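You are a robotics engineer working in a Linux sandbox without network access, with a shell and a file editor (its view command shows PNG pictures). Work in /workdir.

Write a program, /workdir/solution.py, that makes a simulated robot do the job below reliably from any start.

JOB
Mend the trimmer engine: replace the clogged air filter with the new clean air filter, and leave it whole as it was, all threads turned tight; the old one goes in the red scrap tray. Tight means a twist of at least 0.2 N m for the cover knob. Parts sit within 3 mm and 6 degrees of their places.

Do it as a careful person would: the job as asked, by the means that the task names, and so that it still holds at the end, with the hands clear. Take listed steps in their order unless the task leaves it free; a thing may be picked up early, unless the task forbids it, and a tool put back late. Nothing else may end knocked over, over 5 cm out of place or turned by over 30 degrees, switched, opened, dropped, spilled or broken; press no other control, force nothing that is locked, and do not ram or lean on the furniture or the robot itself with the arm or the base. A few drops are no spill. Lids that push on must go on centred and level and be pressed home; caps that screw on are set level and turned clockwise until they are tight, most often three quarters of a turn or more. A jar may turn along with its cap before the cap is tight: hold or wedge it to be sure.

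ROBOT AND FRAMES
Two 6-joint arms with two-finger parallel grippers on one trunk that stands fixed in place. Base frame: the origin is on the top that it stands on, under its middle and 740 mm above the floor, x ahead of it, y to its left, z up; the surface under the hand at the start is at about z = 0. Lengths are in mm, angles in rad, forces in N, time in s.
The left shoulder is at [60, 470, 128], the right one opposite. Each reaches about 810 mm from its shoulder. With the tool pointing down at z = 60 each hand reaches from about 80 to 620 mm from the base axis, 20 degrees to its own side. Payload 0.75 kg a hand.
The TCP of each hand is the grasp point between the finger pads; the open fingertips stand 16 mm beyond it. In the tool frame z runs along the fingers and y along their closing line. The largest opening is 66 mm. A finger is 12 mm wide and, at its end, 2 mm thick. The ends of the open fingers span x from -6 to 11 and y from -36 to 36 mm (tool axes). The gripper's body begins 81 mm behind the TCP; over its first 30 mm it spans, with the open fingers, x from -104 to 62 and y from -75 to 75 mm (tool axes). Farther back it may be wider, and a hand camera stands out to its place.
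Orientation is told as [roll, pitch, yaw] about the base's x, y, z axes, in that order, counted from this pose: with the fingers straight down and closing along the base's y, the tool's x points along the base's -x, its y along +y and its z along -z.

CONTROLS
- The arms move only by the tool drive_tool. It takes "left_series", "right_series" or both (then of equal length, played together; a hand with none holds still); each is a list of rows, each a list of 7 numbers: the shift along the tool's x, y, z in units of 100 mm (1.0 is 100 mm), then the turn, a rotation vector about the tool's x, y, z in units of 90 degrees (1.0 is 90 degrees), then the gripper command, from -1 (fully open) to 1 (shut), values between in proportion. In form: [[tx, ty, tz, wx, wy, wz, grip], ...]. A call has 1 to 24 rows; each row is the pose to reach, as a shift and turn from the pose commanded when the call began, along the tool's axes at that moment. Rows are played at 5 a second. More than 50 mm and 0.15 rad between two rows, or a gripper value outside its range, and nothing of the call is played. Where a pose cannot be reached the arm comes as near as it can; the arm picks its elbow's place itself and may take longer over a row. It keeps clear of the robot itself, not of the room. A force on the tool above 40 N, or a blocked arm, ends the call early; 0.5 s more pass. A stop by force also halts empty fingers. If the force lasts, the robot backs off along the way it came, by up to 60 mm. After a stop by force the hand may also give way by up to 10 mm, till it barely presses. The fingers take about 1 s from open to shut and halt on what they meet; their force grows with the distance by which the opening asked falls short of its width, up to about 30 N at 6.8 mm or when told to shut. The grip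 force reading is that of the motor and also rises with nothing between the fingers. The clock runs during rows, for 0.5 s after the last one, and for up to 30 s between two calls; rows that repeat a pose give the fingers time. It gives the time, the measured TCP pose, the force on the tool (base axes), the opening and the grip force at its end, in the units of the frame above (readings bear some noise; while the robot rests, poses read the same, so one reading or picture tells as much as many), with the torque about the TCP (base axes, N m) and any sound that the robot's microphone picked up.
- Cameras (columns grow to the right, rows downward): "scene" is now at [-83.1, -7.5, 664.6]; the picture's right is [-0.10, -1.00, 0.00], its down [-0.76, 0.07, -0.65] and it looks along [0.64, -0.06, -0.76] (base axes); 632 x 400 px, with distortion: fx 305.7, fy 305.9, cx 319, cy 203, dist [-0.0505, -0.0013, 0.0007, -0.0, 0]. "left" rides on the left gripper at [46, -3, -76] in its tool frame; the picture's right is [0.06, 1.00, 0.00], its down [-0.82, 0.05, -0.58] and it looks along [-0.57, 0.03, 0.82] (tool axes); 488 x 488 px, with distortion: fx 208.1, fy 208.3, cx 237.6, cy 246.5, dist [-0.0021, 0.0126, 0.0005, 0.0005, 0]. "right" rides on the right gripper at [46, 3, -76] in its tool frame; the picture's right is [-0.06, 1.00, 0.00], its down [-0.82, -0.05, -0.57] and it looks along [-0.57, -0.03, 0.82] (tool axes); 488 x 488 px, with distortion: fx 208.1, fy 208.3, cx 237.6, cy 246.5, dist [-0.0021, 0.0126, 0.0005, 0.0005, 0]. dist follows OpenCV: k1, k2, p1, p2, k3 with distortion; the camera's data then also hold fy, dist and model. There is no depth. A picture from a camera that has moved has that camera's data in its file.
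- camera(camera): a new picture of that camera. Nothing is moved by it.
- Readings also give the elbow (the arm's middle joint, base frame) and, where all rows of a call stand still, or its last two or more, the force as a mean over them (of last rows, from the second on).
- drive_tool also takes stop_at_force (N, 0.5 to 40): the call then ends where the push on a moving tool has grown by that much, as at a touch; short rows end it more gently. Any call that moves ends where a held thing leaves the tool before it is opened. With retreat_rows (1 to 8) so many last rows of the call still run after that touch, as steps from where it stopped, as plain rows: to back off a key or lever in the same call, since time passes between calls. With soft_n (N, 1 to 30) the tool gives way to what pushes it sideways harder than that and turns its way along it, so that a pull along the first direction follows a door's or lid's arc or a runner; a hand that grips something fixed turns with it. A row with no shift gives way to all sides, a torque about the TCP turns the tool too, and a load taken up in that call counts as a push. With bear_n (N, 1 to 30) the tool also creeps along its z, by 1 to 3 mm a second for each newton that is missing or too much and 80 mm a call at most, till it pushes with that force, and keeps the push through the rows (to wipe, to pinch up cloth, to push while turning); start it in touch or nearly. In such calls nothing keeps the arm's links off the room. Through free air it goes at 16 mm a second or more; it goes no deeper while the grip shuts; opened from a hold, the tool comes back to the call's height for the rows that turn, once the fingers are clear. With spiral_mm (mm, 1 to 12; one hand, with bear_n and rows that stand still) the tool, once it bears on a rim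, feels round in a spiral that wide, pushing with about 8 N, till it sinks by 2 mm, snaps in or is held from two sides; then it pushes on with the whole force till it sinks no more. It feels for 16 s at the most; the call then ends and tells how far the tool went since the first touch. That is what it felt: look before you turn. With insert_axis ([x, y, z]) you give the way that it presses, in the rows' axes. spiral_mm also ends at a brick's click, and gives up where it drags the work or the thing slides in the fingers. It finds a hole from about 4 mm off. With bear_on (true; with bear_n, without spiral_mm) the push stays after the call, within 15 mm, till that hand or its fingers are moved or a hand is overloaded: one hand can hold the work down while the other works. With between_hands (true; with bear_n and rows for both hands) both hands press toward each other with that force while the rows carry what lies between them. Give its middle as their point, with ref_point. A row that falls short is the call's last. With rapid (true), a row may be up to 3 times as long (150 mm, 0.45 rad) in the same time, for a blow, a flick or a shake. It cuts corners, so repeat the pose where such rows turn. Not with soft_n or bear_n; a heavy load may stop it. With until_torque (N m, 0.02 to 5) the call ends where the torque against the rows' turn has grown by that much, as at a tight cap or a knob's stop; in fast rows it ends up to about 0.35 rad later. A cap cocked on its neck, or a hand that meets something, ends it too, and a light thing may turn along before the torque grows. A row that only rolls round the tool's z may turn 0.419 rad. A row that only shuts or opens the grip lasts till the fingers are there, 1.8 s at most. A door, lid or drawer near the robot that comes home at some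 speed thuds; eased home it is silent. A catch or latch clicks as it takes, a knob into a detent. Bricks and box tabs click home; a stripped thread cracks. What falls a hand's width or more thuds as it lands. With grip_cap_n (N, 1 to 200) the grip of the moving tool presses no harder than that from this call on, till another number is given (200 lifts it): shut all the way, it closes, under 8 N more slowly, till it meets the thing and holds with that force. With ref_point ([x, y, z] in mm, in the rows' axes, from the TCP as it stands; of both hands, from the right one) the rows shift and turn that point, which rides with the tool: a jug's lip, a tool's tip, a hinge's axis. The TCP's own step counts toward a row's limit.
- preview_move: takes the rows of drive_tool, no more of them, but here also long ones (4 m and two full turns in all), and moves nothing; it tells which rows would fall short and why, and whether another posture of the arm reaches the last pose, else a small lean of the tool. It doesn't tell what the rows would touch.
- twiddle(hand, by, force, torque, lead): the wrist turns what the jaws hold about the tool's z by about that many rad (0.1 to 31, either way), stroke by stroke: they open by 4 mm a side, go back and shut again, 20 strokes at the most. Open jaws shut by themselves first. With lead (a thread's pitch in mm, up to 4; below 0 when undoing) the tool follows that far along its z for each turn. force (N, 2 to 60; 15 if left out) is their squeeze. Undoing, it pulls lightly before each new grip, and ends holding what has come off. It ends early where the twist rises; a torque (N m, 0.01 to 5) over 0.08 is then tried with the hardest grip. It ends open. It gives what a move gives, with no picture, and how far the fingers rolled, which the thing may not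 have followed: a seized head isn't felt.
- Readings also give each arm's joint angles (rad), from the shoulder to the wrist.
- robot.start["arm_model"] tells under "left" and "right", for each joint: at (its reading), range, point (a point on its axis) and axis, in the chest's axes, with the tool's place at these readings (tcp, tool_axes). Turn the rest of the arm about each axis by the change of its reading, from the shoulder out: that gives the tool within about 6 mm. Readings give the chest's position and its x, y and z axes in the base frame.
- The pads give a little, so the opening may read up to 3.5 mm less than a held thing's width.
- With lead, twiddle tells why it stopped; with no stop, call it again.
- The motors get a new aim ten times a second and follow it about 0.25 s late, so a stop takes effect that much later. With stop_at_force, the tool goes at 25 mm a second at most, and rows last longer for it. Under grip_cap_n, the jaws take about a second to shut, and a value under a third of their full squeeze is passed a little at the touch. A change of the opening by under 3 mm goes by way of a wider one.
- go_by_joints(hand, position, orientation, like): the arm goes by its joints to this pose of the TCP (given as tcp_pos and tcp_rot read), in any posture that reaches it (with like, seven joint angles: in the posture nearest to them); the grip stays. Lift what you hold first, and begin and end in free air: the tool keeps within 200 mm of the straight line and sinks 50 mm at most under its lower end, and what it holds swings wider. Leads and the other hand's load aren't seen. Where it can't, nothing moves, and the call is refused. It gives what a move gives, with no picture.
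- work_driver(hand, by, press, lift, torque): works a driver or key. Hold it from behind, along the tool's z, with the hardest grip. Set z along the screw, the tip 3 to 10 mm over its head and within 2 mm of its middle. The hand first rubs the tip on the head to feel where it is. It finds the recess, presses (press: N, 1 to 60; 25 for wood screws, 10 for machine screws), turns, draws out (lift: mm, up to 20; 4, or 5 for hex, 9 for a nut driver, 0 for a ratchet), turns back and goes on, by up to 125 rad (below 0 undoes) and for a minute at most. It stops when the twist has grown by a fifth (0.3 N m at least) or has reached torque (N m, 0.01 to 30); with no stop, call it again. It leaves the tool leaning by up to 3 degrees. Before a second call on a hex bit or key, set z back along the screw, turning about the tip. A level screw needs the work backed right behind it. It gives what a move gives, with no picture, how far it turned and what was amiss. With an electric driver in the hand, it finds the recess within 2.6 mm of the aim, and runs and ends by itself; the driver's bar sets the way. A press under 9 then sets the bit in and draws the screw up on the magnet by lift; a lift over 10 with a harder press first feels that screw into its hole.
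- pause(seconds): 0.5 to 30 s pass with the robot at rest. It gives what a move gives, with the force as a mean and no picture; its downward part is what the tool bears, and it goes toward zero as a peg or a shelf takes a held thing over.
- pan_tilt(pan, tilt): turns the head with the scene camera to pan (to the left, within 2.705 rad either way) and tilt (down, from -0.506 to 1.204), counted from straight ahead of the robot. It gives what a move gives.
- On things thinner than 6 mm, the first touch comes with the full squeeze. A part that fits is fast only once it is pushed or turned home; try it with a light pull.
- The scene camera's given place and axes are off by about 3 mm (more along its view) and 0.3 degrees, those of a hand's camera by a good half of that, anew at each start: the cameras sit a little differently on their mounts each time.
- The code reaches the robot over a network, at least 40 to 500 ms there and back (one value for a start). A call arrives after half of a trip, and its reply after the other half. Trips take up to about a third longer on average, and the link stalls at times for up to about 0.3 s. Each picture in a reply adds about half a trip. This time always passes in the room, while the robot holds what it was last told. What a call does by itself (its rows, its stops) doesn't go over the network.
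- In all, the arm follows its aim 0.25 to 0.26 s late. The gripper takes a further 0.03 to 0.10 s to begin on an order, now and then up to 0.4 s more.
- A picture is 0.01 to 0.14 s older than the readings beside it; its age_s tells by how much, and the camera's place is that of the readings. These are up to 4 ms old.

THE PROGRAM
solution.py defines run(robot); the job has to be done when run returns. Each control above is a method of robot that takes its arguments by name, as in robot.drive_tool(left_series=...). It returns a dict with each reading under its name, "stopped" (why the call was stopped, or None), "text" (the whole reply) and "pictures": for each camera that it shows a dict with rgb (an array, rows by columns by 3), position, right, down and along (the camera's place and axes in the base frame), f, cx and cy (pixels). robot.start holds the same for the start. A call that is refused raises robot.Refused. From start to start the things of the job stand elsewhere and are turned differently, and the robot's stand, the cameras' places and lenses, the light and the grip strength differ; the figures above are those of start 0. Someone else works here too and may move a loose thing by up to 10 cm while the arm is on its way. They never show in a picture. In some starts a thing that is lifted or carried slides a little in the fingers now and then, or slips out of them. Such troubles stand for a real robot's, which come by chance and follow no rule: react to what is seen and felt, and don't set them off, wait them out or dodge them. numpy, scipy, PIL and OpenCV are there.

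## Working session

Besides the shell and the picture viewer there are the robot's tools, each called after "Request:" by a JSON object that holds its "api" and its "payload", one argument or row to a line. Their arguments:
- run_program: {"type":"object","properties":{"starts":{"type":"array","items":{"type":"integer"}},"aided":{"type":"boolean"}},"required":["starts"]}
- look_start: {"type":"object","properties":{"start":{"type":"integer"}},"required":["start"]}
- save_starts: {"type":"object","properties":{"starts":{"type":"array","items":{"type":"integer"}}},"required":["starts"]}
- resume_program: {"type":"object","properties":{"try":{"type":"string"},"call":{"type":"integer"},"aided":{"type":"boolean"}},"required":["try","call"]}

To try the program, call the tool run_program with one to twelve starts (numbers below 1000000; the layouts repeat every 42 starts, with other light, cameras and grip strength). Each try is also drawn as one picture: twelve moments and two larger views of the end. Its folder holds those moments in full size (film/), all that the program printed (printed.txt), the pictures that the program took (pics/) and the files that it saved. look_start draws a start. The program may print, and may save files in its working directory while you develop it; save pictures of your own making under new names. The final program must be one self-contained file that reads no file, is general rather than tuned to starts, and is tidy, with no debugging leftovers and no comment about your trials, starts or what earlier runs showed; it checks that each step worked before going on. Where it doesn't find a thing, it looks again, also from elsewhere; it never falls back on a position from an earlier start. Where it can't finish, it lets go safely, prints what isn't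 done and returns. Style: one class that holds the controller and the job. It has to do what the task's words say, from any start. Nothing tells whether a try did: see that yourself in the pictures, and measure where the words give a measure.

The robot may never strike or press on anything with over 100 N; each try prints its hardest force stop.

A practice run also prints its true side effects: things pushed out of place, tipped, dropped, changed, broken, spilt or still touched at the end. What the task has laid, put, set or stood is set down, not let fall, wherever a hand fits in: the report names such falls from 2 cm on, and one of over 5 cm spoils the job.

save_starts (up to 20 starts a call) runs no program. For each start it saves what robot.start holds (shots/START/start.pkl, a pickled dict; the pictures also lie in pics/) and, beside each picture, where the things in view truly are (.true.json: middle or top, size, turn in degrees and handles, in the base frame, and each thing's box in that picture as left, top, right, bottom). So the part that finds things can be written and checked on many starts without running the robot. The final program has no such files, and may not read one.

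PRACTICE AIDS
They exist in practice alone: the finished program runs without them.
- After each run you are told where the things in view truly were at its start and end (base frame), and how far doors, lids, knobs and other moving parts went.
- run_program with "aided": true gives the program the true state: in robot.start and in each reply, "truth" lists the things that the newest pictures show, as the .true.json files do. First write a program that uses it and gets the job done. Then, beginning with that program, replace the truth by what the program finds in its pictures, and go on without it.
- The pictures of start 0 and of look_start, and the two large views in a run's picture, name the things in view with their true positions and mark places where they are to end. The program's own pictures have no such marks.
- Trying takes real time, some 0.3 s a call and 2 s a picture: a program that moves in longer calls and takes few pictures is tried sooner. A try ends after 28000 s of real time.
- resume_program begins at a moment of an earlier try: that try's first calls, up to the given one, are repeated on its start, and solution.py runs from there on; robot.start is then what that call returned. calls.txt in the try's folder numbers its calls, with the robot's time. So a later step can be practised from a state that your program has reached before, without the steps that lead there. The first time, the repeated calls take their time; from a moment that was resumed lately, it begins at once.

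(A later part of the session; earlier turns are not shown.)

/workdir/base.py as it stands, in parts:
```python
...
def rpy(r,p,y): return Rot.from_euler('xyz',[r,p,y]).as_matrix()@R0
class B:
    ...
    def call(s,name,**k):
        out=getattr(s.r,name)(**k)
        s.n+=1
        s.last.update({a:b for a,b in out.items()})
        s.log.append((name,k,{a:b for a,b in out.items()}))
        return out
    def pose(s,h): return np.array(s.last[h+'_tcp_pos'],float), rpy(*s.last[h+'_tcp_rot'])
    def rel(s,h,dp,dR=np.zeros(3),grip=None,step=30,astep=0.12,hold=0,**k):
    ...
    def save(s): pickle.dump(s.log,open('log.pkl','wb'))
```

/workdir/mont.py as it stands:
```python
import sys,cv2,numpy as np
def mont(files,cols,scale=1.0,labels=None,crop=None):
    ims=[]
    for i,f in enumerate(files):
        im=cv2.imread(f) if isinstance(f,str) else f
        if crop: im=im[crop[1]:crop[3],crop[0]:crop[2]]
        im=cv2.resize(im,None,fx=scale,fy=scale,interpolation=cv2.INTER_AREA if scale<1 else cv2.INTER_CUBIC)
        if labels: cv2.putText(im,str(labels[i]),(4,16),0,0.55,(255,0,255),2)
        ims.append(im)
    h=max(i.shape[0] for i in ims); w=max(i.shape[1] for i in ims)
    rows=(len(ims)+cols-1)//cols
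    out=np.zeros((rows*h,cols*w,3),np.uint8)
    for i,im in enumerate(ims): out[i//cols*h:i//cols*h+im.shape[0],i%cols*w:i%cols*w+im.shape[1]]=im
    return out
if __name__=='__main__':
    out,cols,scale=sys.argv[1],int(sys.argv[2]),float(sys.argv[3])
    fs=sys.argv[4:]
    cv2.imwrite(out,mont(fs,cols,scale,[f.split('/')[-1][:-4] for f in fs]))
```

Request:
{"api": "run_program", "payload": {
  "starts": [0],
  "aided": true
}}

```text
start 0: the program ran to its end; ended at 53 s after 14 calls; force stops 0; side effects: engine knob is still touched; picture: runs/006_start0/film.png
truly, at the start (base frame, mm): trimmer engine middle [261.0, 4.0, 99.0], turned -102.0 degrees; clean air filter middle [385.0, 313.0, 15.0], turned -69.0 degrees; filter cover middle [274.0, 56.0, 157.0], turned -102.0 degrees; cover knob middle [274.0, 56.0, 186.0], turned -102.0 degrees; scrap tray top [259.0, -286.0, 4.0], turned -83.0 degrees; blue spares tray middle [385.0, 313.0, 6.0], turned -69.0 degrees; red scrap tray middle [259.0, -286.0, 6.0], turned -83.0 degrees; engine leaflet middle [529.0, -269.0, 133.0], turned -90.0 degrees
truly, at the end (base frame, mm): trimmer engine middle [261.0, 6.0, 99.0], turned -101.0 degrees; clean air filter middle [385.0, 313.0, 15.0], turned -69.0 degrees; filter cover middle [273.0, 58.0, 157.0], turned -101.0 degrees; cover knob middle [273.0, 58.0, 186.0], turned 29.0 degrees; scrap tray top [259.0, -286.0, 4.0], turned -83.0 degrees; blue spares tray middle [385.0, 313.0, 6.0], turned -69.0 degrees; red scrap tray middle [259.0, -286.0, 6.0], turned -83.0 degrees; engine leaflet middle [529.0, -269.0, 133.0], turned -90.0 degrees
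 go right [ 300 -400  325] err [ 1.7 -0.9 -2. ] [ 0.52  0.29 -0.12] F [5.6, 2.1, 4.3] None t 2.9
 go left [260.3  46.  252.3] err [0.  1.9 0.2] [ 0.54 -0.07  0.12] F [-5.3, 9.3, -4.8] None t 5.0
 go left [260.3  46.  252.3] err [ 0.1 -0.7  0.3] [-0.13 -0.33  0.13] F [-2.2, 4.5, -1.2] None t 6.0
 go left [260.3  46.  222.3] err [ 0.3 -4.1 -7.2] [ 0.63  0.55 -0.4 ] F [5.2, -12.2, 4.2] None t 7.6
 go left [260.3  46.  222.3] err [-0.8 -0.7 -1.6] [ 0.17  0.21 -0.16] F [6.0, -13.1, 5.0] None t 8.6
 go left [260.3  46.  199.3] err [0.3 0.5 0.5] [-0.04 -0.05  0.3 ] F [6.7, -12.4, 3.0] None t 10.0
 go left [260.3  46.  199.3] err [0.3 0.7 0. ] [-0.17 -0.15 -0.1 ] F [3.1, -7.6, -0.6] None t 11.1
>> time: 13.8 |  ['left_tcp_pos: [261.2, 48.4, 199.5]', 'left_tcp_rot: [-0.084, 0.018, -0.136]', 'left_wrist_force: [4.5, -10.0, 1.7]', 'left_mean force: [3.09, -6.22, -0.13]', 'left_moment: [0.37, 0.04, -0.02]', 'left_width: 32.7', 'left_gripper_force: 14.7', 'left_joint angles: [1.1, 0.337, 0.0, 1.211, 0.063, 1.536, 0.963]', "left joints allow a turn about the tool's z of: [4.014, -2.094]"] None
>> time: 52.7 |  ['left_tcp_pos: [263.9, 47.3, 195.4]', 'left_tcp_rot: [0.064, 0.077, 1.974]', 'left_wrist_force: [-2.0, -0.1, -0.3]', 'left_moment: [-0.04, -0.29, 0.01]', 'left_width: 31.7', 'left_gripper_force: 23.4', 'left_joint angles: [1.091, 0.335, 0.0, 1.229, 0.072, 1.506, 3.06]', 'fingers rolled: -2.339', 'strokes: 5', 'stopped: the arm has no room for the strokes'] the arm has no room for the strokes
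```

```bash
cd /workdir; python3 mont.py v/a.png 3 1.0 runs/006_start0/pics/0{0[1-9],[1-9]?}*left.png
```

```text
(no output)
```

View /workdir/v/a.png

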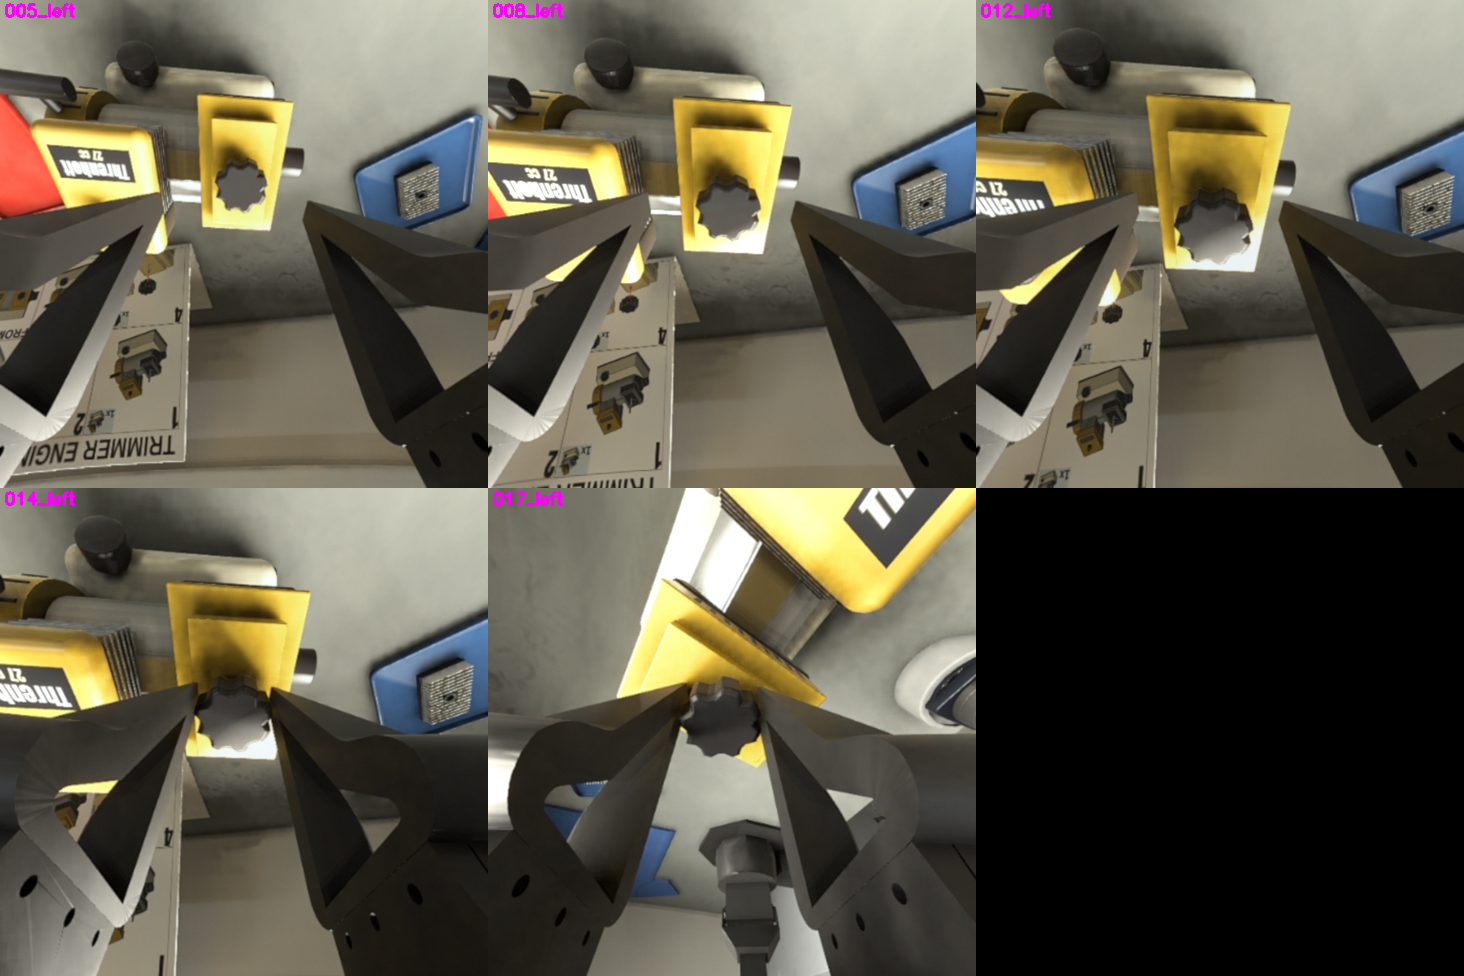

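```bash
cd /workdir; cat > exp2.py <<'E'
def run(robot):
    b=B(robot)
    K=np.array([274,56,0.]); yaw=np.radians(-12)
    d=np.array([13.7,9,-2.3]); W=Rot.from_rotvec(np.radians([4.6,-1.8,-4.0])).as_matrix()
    def go(p,y=yaw,**k): return b.go('left',np.asarray(p)-d,W.T@rpy(0,0,y),**k)
    def pic(c='left'):
        o=b.call('camera',camera=c); print('   truth',[(t['name'],t['centre'],t['yaw'],t['tilt']) for t in o['truth'] if 'knob' in t['name'] or 'trimmer' in t['name']])
    def show(o): print('>>',[l.replace('left_','') for l in o['text'].split('\n') if not l.startswith(('right','chest','head','left_elbow','left joints'))],o['stopped'])
    def roll(a,dz=0,**k):
        n=int(np.ceil(abs(a)/(0.4 if dz==0 else 0.25)))
        rows=[[0,0,dz*(i+1)/n/100,0,0,a*(i+1)/n/(np.pi/2),b.grip['left']] for i in range(n)]
        return b.call('drive_tool',left_series=rows,**k)
    try:
        b.go('right',[300,-400,325],rpy(0,0,0))
        go(K+[0,0,250],it=2)
        go(K+[0,0,220],it=2)
        show(roll(3.2)); pic()
        show(b.rel('left',[0,0,-24])); pic()
        for i in range(4):
            show(b.rel('left',[0,0,0],grip=1,grip_cap_n=25)); pic()
            show(roll(-2.5)); pic()
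            show(roll(-2.5)); pic()
            show(b.rel('left',[0,0,6]))
            pic()
            show(b.rel('left',[0,0,-5]))
            show(b.rel('left',[0,0,0],grip=-0.4))
            show(roll(5)); pic()
    finally:
        b.save()
E
cat base.py exp2.py > solution.py
```

```text
(no output)
```

Request:
{"api": "run_program", "payload": {
  "starts": [0],
  "aided": true
}}

```text
start 0: the program ran to its end; ended at 72 s after 57 calls; force stops 0; side effects: none; picture: runs/007_start0/film.png
truly, at the start (base frame, mm): trimmer engine middle [261.0, 4.0, 99.0], turned -102.0 degrees; clean air filter middle [385.0, 313.0, 15.0], turned -69.0 degrees; filter cover middle [274.0, 56.0, 157.0], turned -102.0 degrees; cover knob middle [274.0, 56.0, 186.0], turned -102.0 degrees; scrap tray top [259.0, -286.0, 4.0], turned -83.0 degrees; blue spares tray middle [385.0, 313.0, 6.0], turned -69.0 degrees; red scrap tray middle [259.0, -286.0, 6.0], turned -83.0 degrees; engine leaflet middle [529.0, -269.0, 133.0], turned -90.0 degrees
truly, at the end (base frame, mm): trimmer engine middle [260.0, 11.0, 99.0], turned -101.0 degrees; clean air filter middle [385.0, 313.0, 15.0], turned -69.0 degrees; filter cover middle [272.0, 62.0, 157.0], turned -101.0 degrees; cover knob middle [272.0, 62.0, 189.0], turned -68.0 degrees; scrap tray top [259.0, -286.0, 4.0], turned -83.0 degrees; blue spares tray middle [385.0, 313.0, 6.0], turned -69.0 degrees; red scrap tray middle [259.0, -286.0, 6.0], turned -83.0 degrees; engine leaflet middle [529.0, -269.0, 133.0], turned -90.0 degrees
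ne', [259.0, 8.0, 99.0], -100.0, 0), ('cover knob', [271.0, 60.0, 188.0], 24.0, 0)]
>> ['time: 59.2', 'tcp_pos: [265.3, 50.8, 200.5]', 'tcp_rot: [0.084, -0.012, 2.957]', 'wrist_force: [0.4, 1.0, 0.3]', 'mean force: [3.34, -4.22, 1.08]', 'moment: [-0.2, -0.16, 0.01]', 'width: 30.9', 'gripper_force: 23.6', 'joint angles: [1.089, 0.335, 0.0, 1.21, 0.061, 1.538, -2.238]'] None
   truth [('trimmer engine', [259.0, 8.0, 99.0], -100.0, 0), ('cover knob', [271.0, 60.0, 188.0], 13.0, 0)]
>> ['time: 61.8', 'tcp_pos: [261.2, 54.2, 201.1]', 'tcp_rot: [-0.072, -0.021, -0.84]', 'wrist_force: [-3.1, 6.9, 0.4]', 'moment: [0.21, 0.25, -0.05]', 'width: 30.8', 'gripper_force: 23.0', 'joint angles: [1.093, 0.333, 0.0, 1.211, 0.065, 1.56, 0.251]'] None
   truth [('trimmer engine', [261.0, 8.0, 99.0], -101.0, 0), ('cover knob', [274.0, 59.0, 189.0], 152.0, 0)]
>> ['time: 64.4', 'tcp_pos: [264.0, 48.4, 201.2]', 'tcp_rot: [0.033, 0.089, 1.653]', 'wrist_force: [4.9, -5.7, -0.4]', 'moment: [0.12, 0.1, -0.06]', 'width: 30.8', 'gripper_force: 22.7', 'joint angles: [1.093, 0.333, 0.0, 1.211, 0.065, 1.527, 2.744]'] None
   truth [('trimmer engine', [261.0, 8.0, 99.0], -101.0, 0), ('cover knob', [274.0, 60.0, 189.0], -66.0, 0)]
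>> ['time: 65.8', 'tcp_pos: [262.2, 50.6, 201.4]', 'tcp_rot: [0.042, 0.075, 1.667]', 'wrist_force: [-3.7, 8.8, -11.2]', 'moment: [-0.36, -0.13, -0.01]', 'width: 30.8', 'gripper_force: 22.7', 'joint angles: [1.093, 0.335, 0.0, 1.208, 0.066, 1.545, 2.758]'] None
   truth [('trimmer engine', [260.0, 11.0, 99.0], -101.0, 0), ('cover knob', [272.0, 62.0, 189.0], -66.0, 0)]
>> ['time: 67.2', 'tcp_pos: [262.2, 50.5, 201.4]', 'tcp_rot: [0.042, 0.073, 1.667]', 'wrist_force: [0.6, 0.7, 0.6]', 'moment: [0.08, 0.1, -0.01]', 'width: 30.8', 'gripper_force: 22.1', 'joint angles: [1.093, 0.335, 0.0, 1.208, 0.066, 1.546, 2.758]'] None
>> ['time: 68.4', 'tcp_pos: [259.7, 49.4, 201.9]', 'tcp_rot: [0.042, 0.075, 1.665]', 'wrist_force: [-2.4, 3.6, -3.9]', 'mean force: [-1.55, 3.05, -4.12]', 'moment: [-0.11, 0.01, -0.03]', 'width: 46.7', 'gripper_force: 0.1', 'joint angles: [1.1, 0.335, 0.0, 1.206, 0.066, 1.546, 2.763]'] None
>> ['time: 71.9', 'tcp_pos: [260.6, 48.7, 202.6]', 'tcp_rot: [0.087, -0.014, 2.952]', 'wrist_force: [2.3, -5.0, 0.8]', 'moment: [0.09, 0.11, 0.03]', 'width: 46.7', 'gripper_force: 0.2', 'joint angles: [1.1, 0.335, 0.0, 1.204, 0.065, 1.543, -2.234]'] None
   truth [('trimmer engine', [260.0, 11.0, 99.0], -101.0, 0), ('cover knob', [272.0, 62.0, 189.0], -68.0, 0)]
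```

```bash
cd /workdir; cut -c1-330 runs/007_start0/printed.txt | sed "s/', '/ /g" | head -70
```

```text
 go right [ 300 -400  325] err [ 1.7 -0.9 -2. ] [ 0.52  0.29 -0.12] F [5.6, 2.1, 4.3] None t 2.9
 go left [260.3  47.  252.3] err [-0.8  2.1  0.3] [ 0.54 -0.07  0.12] F [-5.9, 10.3, -5.7] None t 4.9
 go left [260.3  47.  252.3] err [ 0.3  0.5 -0.1] [ 0.11 -0.25  0.13] F [-5.2, 10.3, -4.9] None t 5.9
 go left [260.3  47.  222.3] err [ 1.7 -5.1 -5. ] [ 0.16  0.09 -0.27] F [4.8, -10.4, 3.9] None t 6.9
 go left [260.3  47.  222.3] err [-0.3 -1.1 -3.5] [0.4  0.18 0.01] F [6.4, -13.0, 3.7] None t 8.0
>> ['time: 10.4 tcp_pos: [260.0, 47.5, 219.0] tcp_rot: [0.082, -0.021, 2.944] wrist_force: [3.5, -6.8, 1.0] moment: [0.03, 0.01, 0.02] width: 65.8 gripper_force: 0.0 joint angles: [1.101, 0.347, 0.0, 1.129, 0.066, 1.613, -2.234]'] None
   truth [('trimmer engine', [261.0, 4.0, 99.0], -102.0, 0), ('cover knob', [274.0, 56.0, 186.0], -102.0, 0)]
>> ['time: 11.8 tcp_pos: [260.2, 46.7, 195.5] tcp_rot: [0.082, -0.021, 2.944] wrist_force: [6.3, -13.3, 2.3] moment: [0.14, 0.06, -0.01] width: 65.8 gripper_force: 0.1 joint angles: [1.1, 0.346, 0.0, 1.211, 0.066, 1.532, -2.239]'] None
   truth [('trimmer engine', [261.0, 4.0, 99.0], -102.0, 0), ('cover knob', [274.0, 56.0, 186.0], -102.0, 0)]
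>> ['time: 14.2 tcp_pos: [261.6, 48.4, 195.1] tcp_rot: [0.082, -0.019, 2.949] wrist_force: [6.6, -13.3, 3.9] mean force: [5.89, -10.96, 2.92] moment: [0.44, 0.0, 0.0] width: 33.0 gripper_force: 22.0 joint angles: [1.096, 0.342, 0.0, 1.216, 0.066, 1.531, -2.239]'] None
   truth [('trimmer engine', [261.0, 4.0, 99.0], -102.0, 0), ('cover knob', [274.0, 56.0, 186.0], -102.0, 0)]
>> ['time: 17.0 tcp_pos: [264.5, 47.2, 195.7] tcp_rot: [-0.077, -0.049, -0.839] wrist_force: [5.5, -10.4, -0.5] moment: [-0.17, -0.15, -0.02] width: 33.0 gripper_force: 22.5 joint angles: [1.094, 0.342, 0.0, 1.216, 0.061, 1.518, 0.25]'] None
   truth [('trimmer engine', [261.0, 5.0, 99.0], -102.0, 0), ('cover knob', [273.0, 57.0, 186.0], 41.0, 0)]
>> ['time: 19.7 tcp_pos: [263.3, 51.4, 195.7] tcp_rot: [0.043, 0.068, 1.66] wrist_force: [0.9, 2.0, 0.9] moment: [-0.14, 0.0, -0.05] width: 33.0 gripper_force: 22.4 joint angles: [1.091, 0.339, 0.0, 1.22, 0.066, 1.538, 2.749]'] None
   truth [('trimmer engine', [261.0, 5.0, 99.0], -102.0, 0), ('cover knob', [273.0, 57.0, 187.0], -176.0, 0)]
>> ['time: 21.2 tcp_pos: [262.4, 52.0, 195.9] tcp_rot: [0.045, 0.063, 1.667] wrist_force: [-5.6, 11.5, -14.3] moment: [-0.26, -0.16, -0.01] width: 33.0 gripper_force: 22.9 joint angles: [1.091, 0.339, 0.0, 1.22, 0.066, 1.541, 2.756]'] None
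   truth [('trimmer engine', [260.0, 6.0, 99.0], -101.0, 0), ('cover knob', [272.0, 58.0, 187.0], -176.0, 0)]
>> ['time: 22.6 tcp_pos: [262.2, 52.2, 195.9] tcp_rot: [0.047, 0.061, 1.667] wrist_force: [1.9, -2.2, 0.4] moment: [0.21, 0.26, -0.01] width: 33.0 gripper_force: 22.5 joint angles: [1.091, 0.34, 0.0, 1.218, 0.066, 1.543, 2.756]'] None
>> ['time: 23.8 tcp_pos: [262.0, 49.2, 196.1] tcp_rot: [0.042, 0.073, 1.667] wrist_force: [3.6, -6.9, 0.3] mean force: [3.33, -5.29, 0.29] moment: [0.24, 0.03, -0.01] width: 46.2 gripper_force: 0.1 joint angles: [1.094, 0.339, 0.0, 1.218, 0.066, 1.531, 2.758]'] None
>> ['time: 27.2 tcp_pos: [261.2, 48.0, 196.8] tcp_rot: [0.085, -0.016, 2.955] wrist_force: [6.0, -11.6, 3.1] moment: [0.15, 0.12, -0.04] width: 46.2 gripper_force: 0.0 joint angles: [1.098, 0.339, 0.0, 1.216, 0.065, 1.529, -2.232]'] None
   truth [('trimmer engine', [260.0, 6.0, 99.0], -101.0, 0), ('cover knob', [272.0, 58.0, 187.0], -176.0, 0)]
>> ['time: 29.3 tcp_pos: [261.8, 50.0, 196.9] tcp_rot: [0.08, -0.019, 2.95] wrist_force: [2.7, -2.9, 0.4] mean force: [1.32, -1.89, -0.96] moment: [0.07, 0.03, 0.05] width: 31.0 gripper_force: 23.6 joint angles: [1.096, 0.337, 0.0, 1.218, 0.063, 1.534, -2.238]'] None
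   truth [('trimmer engine', [260.0, 6.0, 99.0], -101.0, 0), ('cover knob', [272.0, 58.0, 187.0], -176.0, 0)]
>> ['time: 31.9 tcp_pos: [262.5, 49.6, 197.4] tcp_rot: [-0.077, -0.038, -0.843] wrist_force: [0.5, 0.5, -0.3] moment: [-0.07, -0.13, -0.03] width: 31.0 gripper_force: 23.6 joint angles: [1.094, 0.337, 0.0, 1.216, 0.065, 1.532, 0.25]'] None
   truth [('trimmer engine', [260.0, 6.0, 99.0], -101.0, 0), ('cover knob', [272.0, 58.0, 187.0], -33.0, 0)]
>> ['time: 34.6 tcp_pos: [262.1, 50.3, 197.7] tcp_rot: [0.042, 0.073, 1.658] wrist_force: [3.5, -3.7, -0.2] moment: [-0.03, 0.24, -0.01] width: 31.0 gripper_force: 23.6 joint angles: [1.094, 0.337, 0.0, 1.216, 0.066, 1.536, 2.749]'] None
   truth [('trimmer engine', [260.0, 6.0, 99.0], -101.0, 0), ('cover knob', [272.0, 58.0, 188.0], 111.0, 0)]
>> ['time: 36.0 tcp_pos: [261.0, 51.2, 197.7] tcp_rot: [0.045, 0.065, 1.665] wrist_force: [-4.4, 9.6, -16.2] moment: [-0.39, -0.07, -0.01] width: 31.0 gripper_force: 23.8 joint angles: [1.094, 0.337, 0.0, 1.215, 0.066, 1.545, 2.758]'] None
   truth [('trimmer engine', [259.0, 7.0, 99.0], -101.0, 0), ('cover knob', [271.0, 59.0, 188.0], 111.0, 0)]
>> ['time: 37.4 tcp_pos: [261.0, 51.2, 197.7] tcp_rot: [0.045, 0.065, 1.665] wrist_force: [2.4, -3.9, 0.6] moment: [0.11, 0.35, -0.04] width: 31.0 gripper_force: 23.1 joint angles: [1.094, 0.339, 0.0, 1.213, 0.066, 1.546, 2.758]'] None
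>> ['time: 38.8 tcp_pos: [259.8, 49.4, 197.9] tcp_rot: [0.042, 0.07, 1.663] wrist_force: [3.6, -4.1, -0.5] mean force: [2.67, -4.03, 0.17] moment: [0.15, 0.11, -0.02] width: 46.7 gripper_force: 0.0 joint angles: [1.1, 0.339, 0.0, 1.213, 0.065, 1.539, 2.761]'] None
>> ['time: 42.2 tcp_pos: [259.4, 48.4, 199.8] tcp_rot: [0.086, -0.019, 2.949] wrist_force: [2.8, -5.1, 1.6] moment: [0.19, 0.06, -0.01] width: 46.7 gripper_force: 0.0 joint angles: [1.1, 0.337, 0.0, 1.21, 0.068, 1.539, -2.234]'] None
   truth [('trimmer engine', [259.0, 7.0, 99.0], -101.0, 0), ('cover knob', [271.0, 59.0, 188.0], 112.0, 0)]
>> ['time: 44.1 tcp_pos: [263.0, 50.5, 199.9] tcp_rot: [0.082, -0.019, 2.955] wrist_force: [0.5, 0.9, -0.4] mean force: [2.02, -2.11, 0.1] moment: [-0.14, 0.14, 0.02] width: 31.5 gripper_force: 22.9 joint angles: [1.093, 0.337, 0.0, 1.21, 0.065, 1.541, -2.238]'] None
   truth [('trimmer engine', [259.0, 7.0, 99.0], -101.0, 0), ('cover knob', [271.0, 59.0, 188.0], 105.0, 0)]
>> ['time: 46.8 tcp_pos: [259.5, 52.7, 199.9] tcp_rot: [-0.075, -0.023, -0.843] wrist_force: [0.9, -1.0, 4.2] moment: [0.27, 0.32, -0.08] width: 30.7 gripper_force: 21.6 joint angles: [1.096, 0.333, 0.0, 1.215, 0.066, 1.555, 0.251]'] None
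   truth [('trimmer engine', [259.0, 7.0, 99.0], -101.0, 0), ('cover knob', [271.0, 59.0, 188.0], -119.0, 0)]
>> ['time: 49.6 tcp_pos: [261.3, 48.5, 200.6] tcp_rot: [0.036, 0.084, 1.656] wrist_force: [0.5, -1.0, -0.2] moment: [0.08, 0.2, -0.08] width: 30.6 gripper_force: 21.2 joint angles: [1.098, 0.333, 0.0, 1.215, 0.066, 1.531, 2.751]'] None
   truth [('trimmer engine', [259.0, 7.0, 99.0], -101.0, 0), ('cover knob', [271.0, 59.0, 188.0], 24.0, 0)]
>> ['time: 51.0 tcp_pos: [260.3, 49.4, 200.5] tcp_rot: [0.04, 0.073, 1.663] wrist_force: [-4.0, 7.7, -13.6] moment: [-0.4, -0.07, -0.01] width: 30.6 gripper_force: 21.6 joint angles: [1.098, 0.337, 0.0, 1.208, 0.065, 1.543, 2.759]'] None
   truth [('trimmer engine', [259.0, 8.0, 99.0], -100.0, 0), ('cover knob', [271.0, 60.0, 188.0], 24.0, 0)]
>> ['time: 52.5 tcp_pos: [260.4, 49.3, 200.5] tcp_rot: [0.04, 0.073, 1.663] wrist_force: [2.7, -4.8, 0.6] moment: [0.14, 0.21, 0.0] width: 30.6 gripper_force: 21.8 joint angles: [1.098, 0.337, 0.0, 1.206, 0.065, 1.545, 2.759]'] None
>> ['time: 53.6 tcp_pos: [260.4, 49.3, 200.6] tcp_rot: [0.04, 0.073, 1.663] wrist_force: [-0.2, -0.3, -1.4] mean force: [1.27, -1.86, -0.83] moment: [-0.01, 0.04, -0.01] width: 46.5 gripper_force: 0.0 joint angles: [1.098, 0.337, 0.0, 1.208, 0.065, 1.543, 2.759]'] None
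>> ['time: 57.0 tcp_pos: [260.8, 48.3, 200.8] tcp_rot: [0.089, -0.016, 2.955] wrist_force: [4.7, -10.2, 4.2] moment: [0.13, 0.11, -0.03] width: 46.5 gripper_force: 0.0 joint angles: [1.098, 0.337, 0.0, 1.208, 0.066, 1.538, -2.231]'] None
   truth [('trimmer engine', [259.0, 8.0, 99.0], -100.0, 0), ('cover knob', [271.0, 60.0, 188.0], 24.0, 0)]
>> ['time: 59.2 tcp_pos: [265.3, 50.8, 200.5] tcp_rot: [0.084, -0.012, 2.957] wrist_force: [0.4, 1.0, 0.3] mean force: [3.34, -4.22, 1.08] moment: [-0.2, -0.16, 0.01] width: 30.9 gripper_force: 23.6 joint angles: [1.089, 0.335, 0.0, 1.21, 0.061, 1.538, -2.238]'] None
   truth [('trimmer engine', [259.0, 8.0, 99.0], -100.0, 0), ('cover knob', [271.0, 60.0, 188.0], 13.0, 0)]
>> ['time: 61.8 tcp_pos: [261.2, 54.2, 201.1] tcp_rot: [-0.072, -0.021, -0.84] wrist_force: [-3.1, 6.9, 0.4] moment: [0.21, 0.25, -0.05] width: 30.8 gripper_force: 23.0 joint angles: [1.093, 0.333, 0.0, 1.211, 0.065, 1.56, 0.251]'] None
   truth [('trimmer engine', [261.0, 8.0, 99.0], -101.0, 0), ('cover knob', [274.0, 59.0, 189.0], 152.0, 0)]
>> ['time: 64.4 tcp_pos: [264.0, 48.4, 201.2] tcp_rot: [0.033, 0.089, 1.653] wrist_force: [4.9, -5.7, -0.4] moment: [0.12, 0.1, -0.06] width: 30.8 gripper_force: 22.7 joint angles: [1.093, 0.333, 0.0, 1.211, 0.065, 1.527, 2.744]'] None
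   truth [('trimmer engine', [261.0, 8.0, 99.0], -101.0, 0), ('cover knob', [274.0, 60.0, 189.0], -66.0, 0)]
>> ['time: 65.8 tcp_pos: [262.2, 50.6, 201.4] tcp_rot: [0.042, 0.075, 1.667] wrist_force: [-3.7, 8.8, -11.2] moment: [-0.36, -0.13, -0.01] width: 30.8 gripper_force: 22.7 joint angles: [1.093, 0.335, 0.0, 1.208, 0.066, 1.545, 2.758]'] None
   truth [('trimmer engine', [260.0, 11.0, 99.0], -101.0, 0), ('cover knob', [272.0, 62.0, 189.0], -66.0, 0)]
>> ['time: 67.2 tcp_pos: [262.2, 50.5, 201.4] tcp_rot: [0.042, 0.073, 1.667] wrist_force: [0.6, 0.7, 0.6] moment: [0.08, 0.1, -0.01] width: 30.8 gripper_force: 22.1 joint angles: [1.093, 0.335, 0.0, 1.208, 0.066, 1.546, 2.758]'] None
>> ['time: 68.4 tcp_pos: [259.7, 49.4, 201.9] tcp_rot: [0.042, 0.075, 1.665] wrist_force: [-2.4, 3.6, -3.9] mean force: [-1.55, 3.05, -4.12] moment: [-0.11, 0.01, -0.03] width: 46.7 gripper_force: 0.1 joint angles: [1.1, 0.335, 0.0, 1.206, 0.066, 1.546, 2.763]'] None
>> ['time: 71.9 tcp_pos: [260.6, 48.7, 202.6] tcp_rot: [0.087, -0.014, 2.952] wrist_force: [2.3, -5.0, 0.8] moment: [0.09, 0.11, 0.03] width: 46.7 gripper_force: 0.2 joint angles: [1.1, 0.335, 0.0, 1.204, 0.065, 1.543, -2.234]'] None
   truth [('trimmer engine', [260.0, 11.0, 99.0], -101.0, 0), ('cover knob', [272.0, 62.0, 189.0], -68.0, 0)]
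```

```bash
cd /workdir; cat >> base.py <<'E'
    def show(s,o,h='left',tag=''):
        print('>>',tag,'t',o['time'],'p',o[h+'_tcp_pos'],'F',o[h+'_wrist_force'],'M',o[h+'_moment'],'w',o[h+'_width'],o[h+'_gripper_force'],'q7',o[h+'_joint angles'][6],o['stopped'] or '',[l for l in o['text'].split('\n') if not l.startswith(('right','chest','head','left','time'))] or '')
    def pic(s,c='left',names=('knob','trimmer')):
        o=s.call('camera',camera=c)
        if 'truth' in o: print('   truth',[(t['name'][-6:],t.get('centre'),t['yaw'],t.get('tilt')) for t in o['truth'] if any(n in t['name'] for n in names)])
        return o
    def roll(s,a,dz=0,h='left',step=0.4,**k):
        n=int(np.ceil(abs(a)/step))
        rows=[[0,0,dz*(i+1)/n/100,0,0,a*(i+1)/n/(np.pi/2),s.grip[h]] for i in range(n)]
        return s.call('drive_tool',**{h+'_series':rows},**k)
E
cat > exp2.py <<'E'
def run(robot):
    b=B(robot); b.grip['left']=-0.4
    try:
        b.show(b.rel('left',[-1,3,-1]))
        for i in range(6):
            b.rel('left',[0,0,0],grip=1,grip_cap_n=25)
            b.show(b.roll(-5)); b.pic()
            z=b.pose('left')[0][2]
            b.show(b.rel('left',[0,0,6]))
            if b.pose('left')[0][2]>z+1.5:
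                b.pic(); b.show(b.rel('left',[0,0,10])); b.pic(); break
            b.rel('left',[0,0,-5.2])
            b.rel('left',[0,0,0],grip=-0.4)
            b.roll(5)
    finally:
        b.save()
E
cat base.py exp2.py > solution.py
```

```text
(no output)
```

Request:
{"api": "resume_program", "payload": {
  "try": "runs/007_start0",
  "call": 57,
  "aided": true
}}

```text
start 0: the program ran to its end; ended at 130 s after 36 calls; force stops 0; side effects: engine knob is still touched; picture: runs/008_start0/film.png
truly, at the start (base frame, mm): trimmer engine middle [261.0, 4.0, 99.0], turned -102.0 degrees; clean air filter middle [385.0, 313.0, 15.0], turned -69.0 degrees; filter cover middle [274.0, 56.0, 157.0], turned -102.0 degrees; cover knob middle [274.0, 56.0, 186.0], turned -102.0 degrees; scrap tray top [259.0, -286.0, 4.0], turned -83.0 degrees; blue spares tray middle [385.0, 313.0, 6.0], turned -69.0 degrees; red scrap tray middle [259.0, -286.0, 6.0], turned -83.0 degrees; engine leaflet middle [529.0, -269.0, 133.0], turned -90.0 degrees
truly, at the end (base frame, mm): trimmer engine middle [263.0, 16.0, 99.0], turned -101.0 degrees; clean air filter middle [385.0, 313.0, 15.0], turned -69.0 degrees; filter cover middle [274.0, 67.0, 157.0], turned -101.0 degrees; cover knob middle [270.0, 63.0, 210.0], turned 21.0 degrees; scrap tray top [259.0, -286.0, 4.0], turned -83.0 degrees; red scrap tray middle [259.0, -286.0, 6.0], turned -83.0 degrees; blue spares tray middle [385.0, 313.0, 6.0], turned -69.0 degrees; engine leaflet middle [529.0, -269.0, 133.0], turned -90.0 degrees
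>>  t 73.3 p [260.3, 49.4, 199.7] F [6.2, -11.9, 4.5] M [0.23, 0.04, 0.05] w 46.6 0.1 q7 -2.239  
>>  t 78.3 p [262.1, 51.6, 199.5] F [3.3, -2.4, -0.7] M [0.16, 0.29, -0.09] w 30.7 22.6 q7 2.745  
   truth [('engine', [260.0, 11.0, 99.0], -101.0, 0), ('r knob', [272.0, 62.0, 190.0], -156.0, 0)]
>>  t 79.8 p [260.0, 53.7, 199.8] F [-3.7, 8.4, -15.4] M [-0.35, -0.05, 0.01] w 30.7 23.1 q7 2.761  
>>  t 90.3 p [263.4, 52.5, 201.8] F [3.8, -2.8, 0.9] M [0.15, 0.28, -0.07] w 30.6 22.6 q7 2.747  
   truth [('engine', [262.0, 13.0, 99.0], -101.0, 0), ('r knob', [273.0, 64.0, 191.0], 114.0, 0)]
>>  t 91.7 p [261.8, 54.3, 202.0] F [-3.9, 8.1, -14.3] M [-0.4, -0.04, 0.01] w 30.6 23.0 q7 2.759  
>>  t 102.4 p [265.2, 53.8, 203.7] F [1.9, 1.9, -8.0] M [0.04, 0.26, -0.06] w 30.7 22.8 q7 2.745  
   truth [('engine', [263.0, 14.0, 99.0], -101.0, 0), ('r knob', [275.0, 66.0, 191.0], 22.0, 0)]
>>  t 104.0 p [263.8, 55.1, 203.5] F [-3.2, 9.4, -17.1] M [-0.37, -0.15, 0.02] w 30.7 23.7 q7 2.761  
>>  t 114.6 p [263.7, 56.4, 204.5] F [-1.3, 5.9, -3.4] M [0.19, 0.38, -0.08] w 31.4 21.5 q7 2.749  
   truth [('engine', [262.0, 16.0, 99.0], -101.0, 0), ('r knob', [274.0, 67.0, 192.0], -166.0, 0)]
>>  t 116.1 p [263.7, 56.4, 204.6] F [-3.2, 10.5, -16.2] M [-0.41, -0.06, -0.04] w 31.4 21.3 q7 2.751  
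>>  t 127.0 p [264.1, 57.2, 206.9] F [-0.8, 3.9, -0.4] M [0.06, 0.01, 0.0] w 30.6 21.3 q7 2.754  
   truth [('engine', [263.0, 16.0, 99.0], -101.0, 0), ('r knob', [274.0, 67.0, 193.0], 21.0, 1)]
>>  t 128.4 p [263.0, 55.9, 213.4] F [-3.4, 9.8, -4.1] M [-0.07, -0.2, -0.01] w 30.6 21.1 q7 2.758  
   truth [('engine', [263.0, 16.0, 99.0], -101.0, 0), ('r knob', [273.0, 65.0, 200.0], 21.0, 1)]
>>  t 129.8 p [259.6, 54.1, 224.6] F [-5.6, 10.2, -4.6] M [-0.19, -0.17, -0.01] w 30.6 21.0 q7 2.761  
   truth [('engine', [263.0, 16.0, 99.0], -101.0, 0), ('r knob', [270.0, 63.0, 210.0], 21.0, 1)]
```

```bash
cd /workdir; cat > exp2.py <<'E'
def run(robot):
    b=B(robot); b.grip['left']=1
    K=np.array([274,67,0.]); yaw=np.radians(-11)
    d=np.array([11,9,-2.3]); W=Rot.from_rotvec(np.radians([4.6,-1.8,-4.0])).as_matrix()
    def go(p,y=yaw,**k): return b.go('left',np.asarray(p)-d,W.T@rpy(0,0,y),**k)
    try:
        b.rel('left',[0,0,20]); b.roll(-1.0); b.roll(1.0);  b.roll(1.75)
        b.pic()
        go(K+[0,0,240]); b.pic()
        go([190,240,240]); go([190,240,60],it=2); b.pic()
        go([190,240,35]); b.pic()
        b.show(b.rel('left',[0,0,-25],stop_at_force=6)); b.pic()
        b.show(b.rel('left',[0,0,0],grip=-0.6)); b.pic()
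        b.rel('left',[0,0,40]); b.pic()
        go([190,240,250]); 
        go(K+[0,0,230],it=2,grip=-0.8); b.pic()
        go(K+[0,0,205],it=2); b.pic()
        go(K+[0,0,184],it=2); b.pic()
        b.show(b.rel('left',[0,0,0],grip=1,grip_cap_n=25)); b.pic()
        for z in (8,15,25):
            b.show(b.rel('left',W.T@[0,0,z])); b.pic(names=('filter','trimmer'))
        b.pic('scene',names=('filter','trimmer'))
    finally:
        b.save()
E
cat base.py exp2.py > solution.py
```

```text
(no output)
```

Request:
{"api": "resume_program", "payload": {
  "try": "runs/008_start0",
  "call": 93,
  "aided": true
}}

```text
start 0: the program ran to its end; ended at 169 s after 38 calls; force stops 0; side effects: engine cover is still touched; picture: runs/009_start0/film.png
truly, at the start (base frame, mm): trimmer engine middle [261.0, 4.0, 99.0], turned -102.0 degrees; clean air filter middle [385.0, 313.0, 15.0], turned -69.0 degrees; filter cover middle [274.0, 56.0, 157.0], turned -102.0 degrees; cover knob middle [274.0, 56.0, 186.0], turned -102.0 degrees; scrap tray top [259.0, -286.0, 4.0], turned -83.0 degrees; blue spares tray middle [385.0, 313.0, 6.0], turned -69.0 degrees; red scrap tray middle [259.0, -286.0, 6.0], turned -83.0 degrees; engine leaflet middle [529.0, -269.0, 133.0], turned -90.0 degrees
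truly, at the end (base frame, mm): trimmer engine middle [263.0, 16.0, 99.0], turned -101.0 degrees; clean air filter middle [385.0, 313.0, 15.0], turned -69.0 degrees; filter cover middle [274.0, 71.0, 203.0], turned -100.0 degrees; cover knob middle [191.0, 236.0, 10.0], turned -84.0 degrees; clogged air filter middle [274.0, 67.0, 149.0], turned -101.0 degrees; scrap tray top [259.0, -286.0, 4.0], turned -83.0 degrees; red scrap tray middle [259.0, -286.0, 6.0], turned -83.0 degrees; blue spares tray middle [385.0, 313.0, 6.0], turned -69.0 degrees; engine leaflet middle [529.0, -269.0, 133.0], turned -90.0 degrees
3.0, 16.0, 99.0], -101.0, 0), ('r knob', [191.0, 235.0, 10.0], -84.0, 0)]
>>  t 149.2 p [180.3, 229.1, 23.5] F [0.6, -2.1, -0.6] M [-0.22, -0.09, 0.04] w 52.8 0.0 q7 0.869  
   truth [('engine', [263.0, 16.0, 99.0], -101.0, 0), ('r knob', [191.0, 236.0, 10.0], -84.0, 0)]
   truth [('engine', [263.0, 16.0, 99.0], -101.0, 0), ('r knob', [191.0, 236.0, 10.0], -84.0, 0)]
 go left [179.  231.  252.3] err [-0.6 -0.3 -0.2] [ 0.24  0.   -0.3 ] F [0.7, -1.0, -3.2] None t 153.6
 go left [263.   58.  232.3] err [0.9 2.2 9.1] [-0.73 -0.4   0.18] F [-5.5, 9.9, -5.9] None t 155.8
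 go left [263.   58.  232.3] err [ 0.6 -1.4  1.6] [-0.1   0.04  0.11] F [-3.0, 6.8, -4.1] None t 156.8
   truth [('engine', [263.0, 16.0, 99.0], -101.0, 0), ('r knob', [191.0, 236.0, 10.0], -84.0, 0)]
 go left [263.   58.  207.3] err [ 1.1 -1.7 -6.4] [0.56 0.25 0.21] F [4.7, -10.0, 4.0] None t 158.3
 go left [263.   58.  207.3] err [ 0.  -0.7 -3.4] [ 0.31  0.11 -0.07] F [5.8, -12.1, 4.1] None t 159.3
   truth [('engine', [263.0, 16.0, 99.0], -101.0, 0), ('r knob', [191.0, 236.0, 10.0], -84.0, 0)]
 go left [263.   58.  186.3] err [-0.4 -0.4  0.9] [ 0.25  0.06 -0.24] F [5.2, -12.9, 3.1] None t 160.8
 go left [263.   58.  186.3] err [-0.4 -0.2 -0.9] [ 0.09  0.14 -0.18] F [5.6, -12.5, 2.4] None t 161.8
   truth [('engine', [263.0, 16.0, 99.0], -101.0, 0), ('r knob', [191.0, 236.0, 10.0], -84.0, 0)]
>>  t 163.9 p [263.0, 58.9, 185.9] F [1.0, -3.4, -0.1] M [-0.21, -0.05, 0.0] w 39.0 23.5 q7 0.955  
   truth [('engine', [263.0, 16.0, 99.0], -101.0, 0), ('r knob', [191.0, 236.0, 10.0], -84.0, 0)]
>>  t 165.4 p [261.9, 60.5, 190.6] F [-0.7, 0.6, -5.3] M [-0.19, -0.08, -0.03] w 39.0 23.2 q7 0.955  
   truth [('engine', [263.0, 16.0, 99.0], -101.0, 0), ('filter', [385.0, 313.0, 15.0], -69.0, 0), (' cover', [274.0, 68.0, 162.0], -101.0, 1)]
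>>  t 166.8 p [261.6, 61.1, 203.9] F [-0.3, -1.9, -5.1] M [-0.17, -0.13, 0.0] w 39.0 22.9 q7 0.955  
   truth [('engine', [263.0, 16.0, 99.0], -101.0, 0), ('filter', [385.0, 313.0, 15.0], -69.0, 0), (' cover', [273.0, 69.0, 176.0], -101.0, 1)]
>>  t 168.3 p [261.9, 63.2, 230.1] F [-0.2, -0.5, -5.0] M [-0.16, -0.06, -0.01] w 39.0 23.2 q7 0.958  
   truth [('engine', [263.0, 16.0, 99.0], -101.0, 0), ('filter', [385.0, 313.0, 15.0], -69.0, 0), (' cover', [274.0, 71.0, 202.0], -100.0, 1)]
   truth [('engine', [263.0, 16.0, 99.0], -101.0, 0), ('filter', [385.0, 313.0, 15.0], -69.0, 0), (' cover', [274.0, 71.0, 202.0], -100.0, 1), ('filter', [274.0, 67.0, 149.0], -101.0, 0)]
```

```bash
cd /workdir; ls runs/009_start0/pics/ | grep png | tr '\n' ' '; grep -A1 '>>' runs/009_start0/printed.txt | head -3; python3 -c "
from mont import *; import glob
fs=sorted(glob.glob('runs/009_start0/pics/*left.png'))[-14:]
cv2.imwrite('v/a.png',mont(fs,5,1.0,[f[-12:-9] for f in fs],crop=(70,0,400,330)))"
```

```text
115_left.png 121_left.png 124_left.png 128_left.png 130_left.png 133_left.png 135_left.png 137_left.png 142_left.png 145_left.png 149_left.png 151_left.png 153_left.png 155_left.png 157_left.png 158_scene.png >>  t 147.6 p [181.3, 227.5, 23.5] F [1.1, -1.7, 0.0] M [-0.22, -0.09, 0.02] w 30.7 20.7 q7 0.869 stopped in row 1 (left hand): the force on the tool changed by as much as was asked; the commanded pose now lies on the row's line, as far along as the tool got ["stopped in row 1 (left hand): the force on the tool changed by as much as was asked; the commanded pose now lies on the row's line, as far along as the tool got"]
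   truth [('engine', [263.0, 16.0, 99.0], -101.0, 0), ('r knob', [191.0, 235.0, 10.0], -84.0, 0)]
>>  t 149.2 p [180.3, 229.1, 23.5] F [0.6, -2.1, -0.6] M [-0.22, -0.09, 0.04] w 52.8 0.0 q7 0.869  
```

View /workdir/v/a.png

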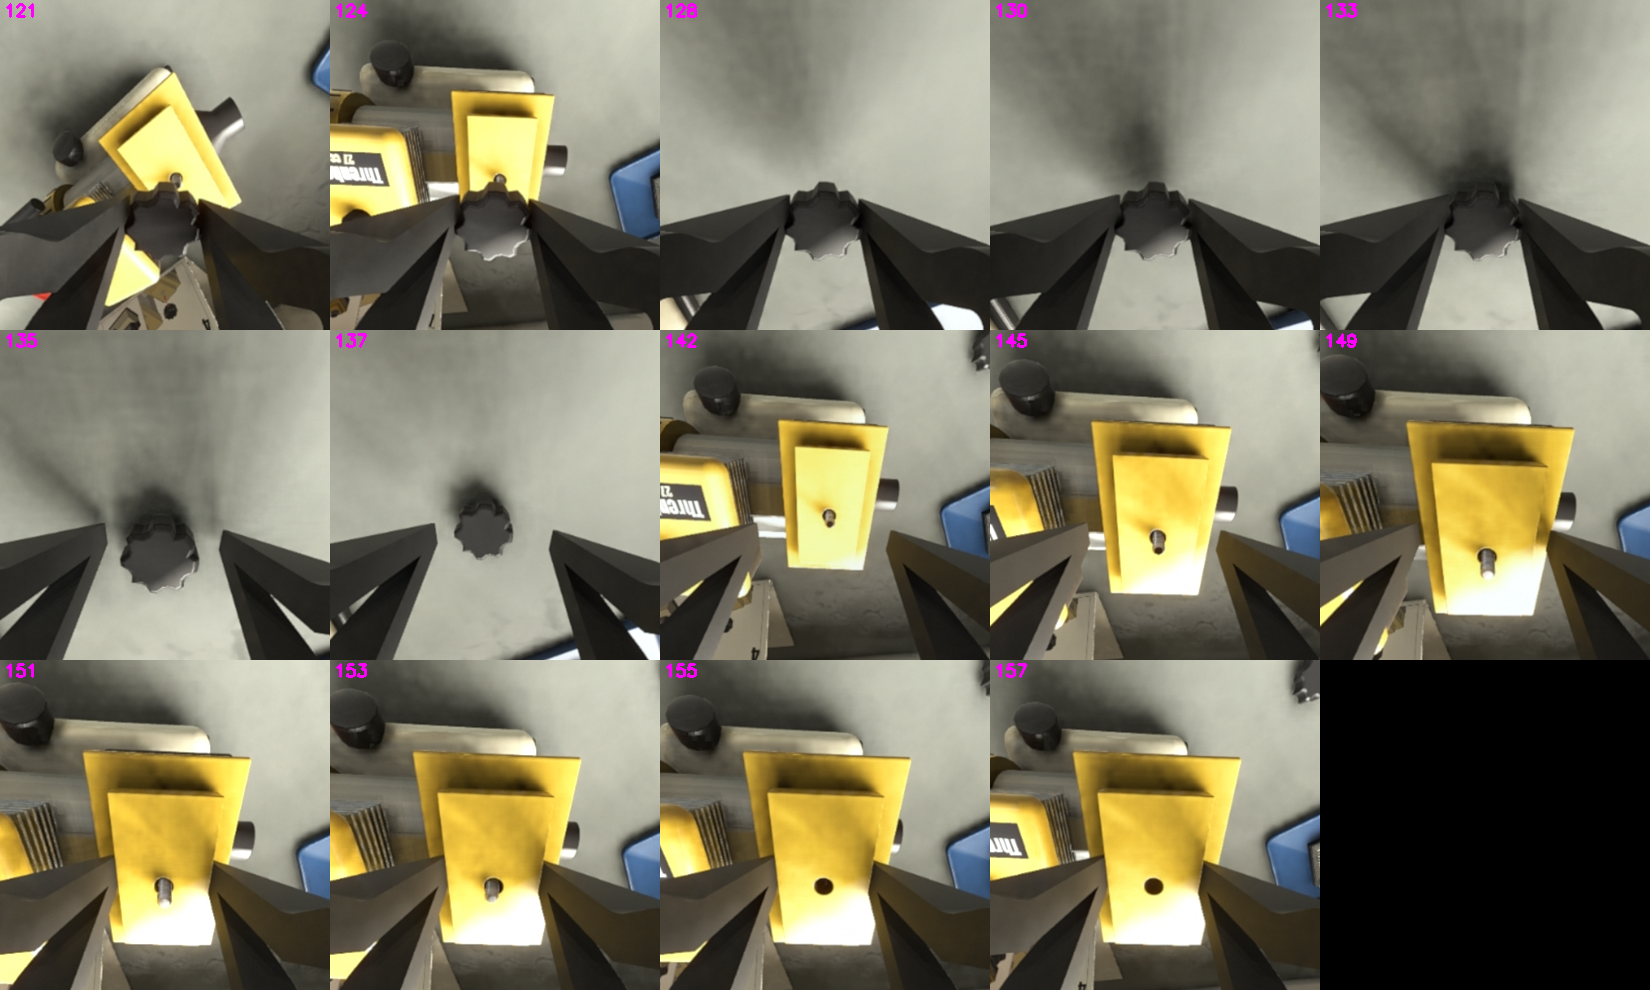

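```bash
cd /workdir; cat > exp2.py <<'E'
def run(robot):
    b=B(robot); b.grip['left']=1
    K=np.array([274,67,0.]); yaw=np.radians(-11)
    d=np.array([11,9,-2.3]); W=Rot.from_rotvec(np.radians([4.6,-1.8,-4.0])).as_matrix()
    def go(p,y=yaw,**k): return b.go('left',np.asarray(p)-d,W.T@rpy(0,0,y),**k)
    N=('filter','trimmer')
    try:
        go(K+[0,0,330])
        b.go('right',[270,-130,290],rpy(0,0,np.pi/2)); b.go('right',[270,-90,250],rpy(0.5,0,0)@rpy(0,0,0).T@rpy(0,0,np.pi/2)); b.pic('right',())
        b.go('right',[270,-200,300],rpy(0,0,np.pi/2))
        b.go('right',[300,-400,325],rpy(0,0,0))
        go([270,215,300]); go([270,215,75],it=2); b.pic(names=())
        b.show(b.rel('left',[0,0,-40],stop_at_force=6)); b.pic(names=N)
        b.show(b.rel('left',[0,0,0],grip=-1))
        b.rel('left',[0,0,40]); b.pic(names=N)
        go([270,215,240]); 
        go(K+[-40,0,220],it=2); b.pic(names=())
        go(K+[0,0,220],y=yaw-1.0,it=2); b.pic(names=())
        go(K+[0,0,220],it=2,grip=-0.8); b.pic(names=())
        go(K+[0,0,195],it=2); b.pic(names=())
        go(K+[0,0,164],it=2); b.pic(names=())
        b.show(b.rel('left',[0,0,0],grip=1,grip_cap_n=15)); b.pic(names=N)
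        for z in (10,15,25):
            b.show(b.rel('left',W.T@[0,0,z])); b.pic(names=N)
        b.rel('left',[50,0,10]); b.pic(names=())
        b.rel('left',[-50,60,0]); b.pic(names=())
        b.rel('left',[50,30,0]); b.pic(names=())
        b.pic('scene',names=('filter','trimmer'))
    finally:
        b.save()
E
cat base.py exp2.py > solution.py; tail -1 runs/009_start0/calls.txt
```

```text
131 169.2 s camera
```

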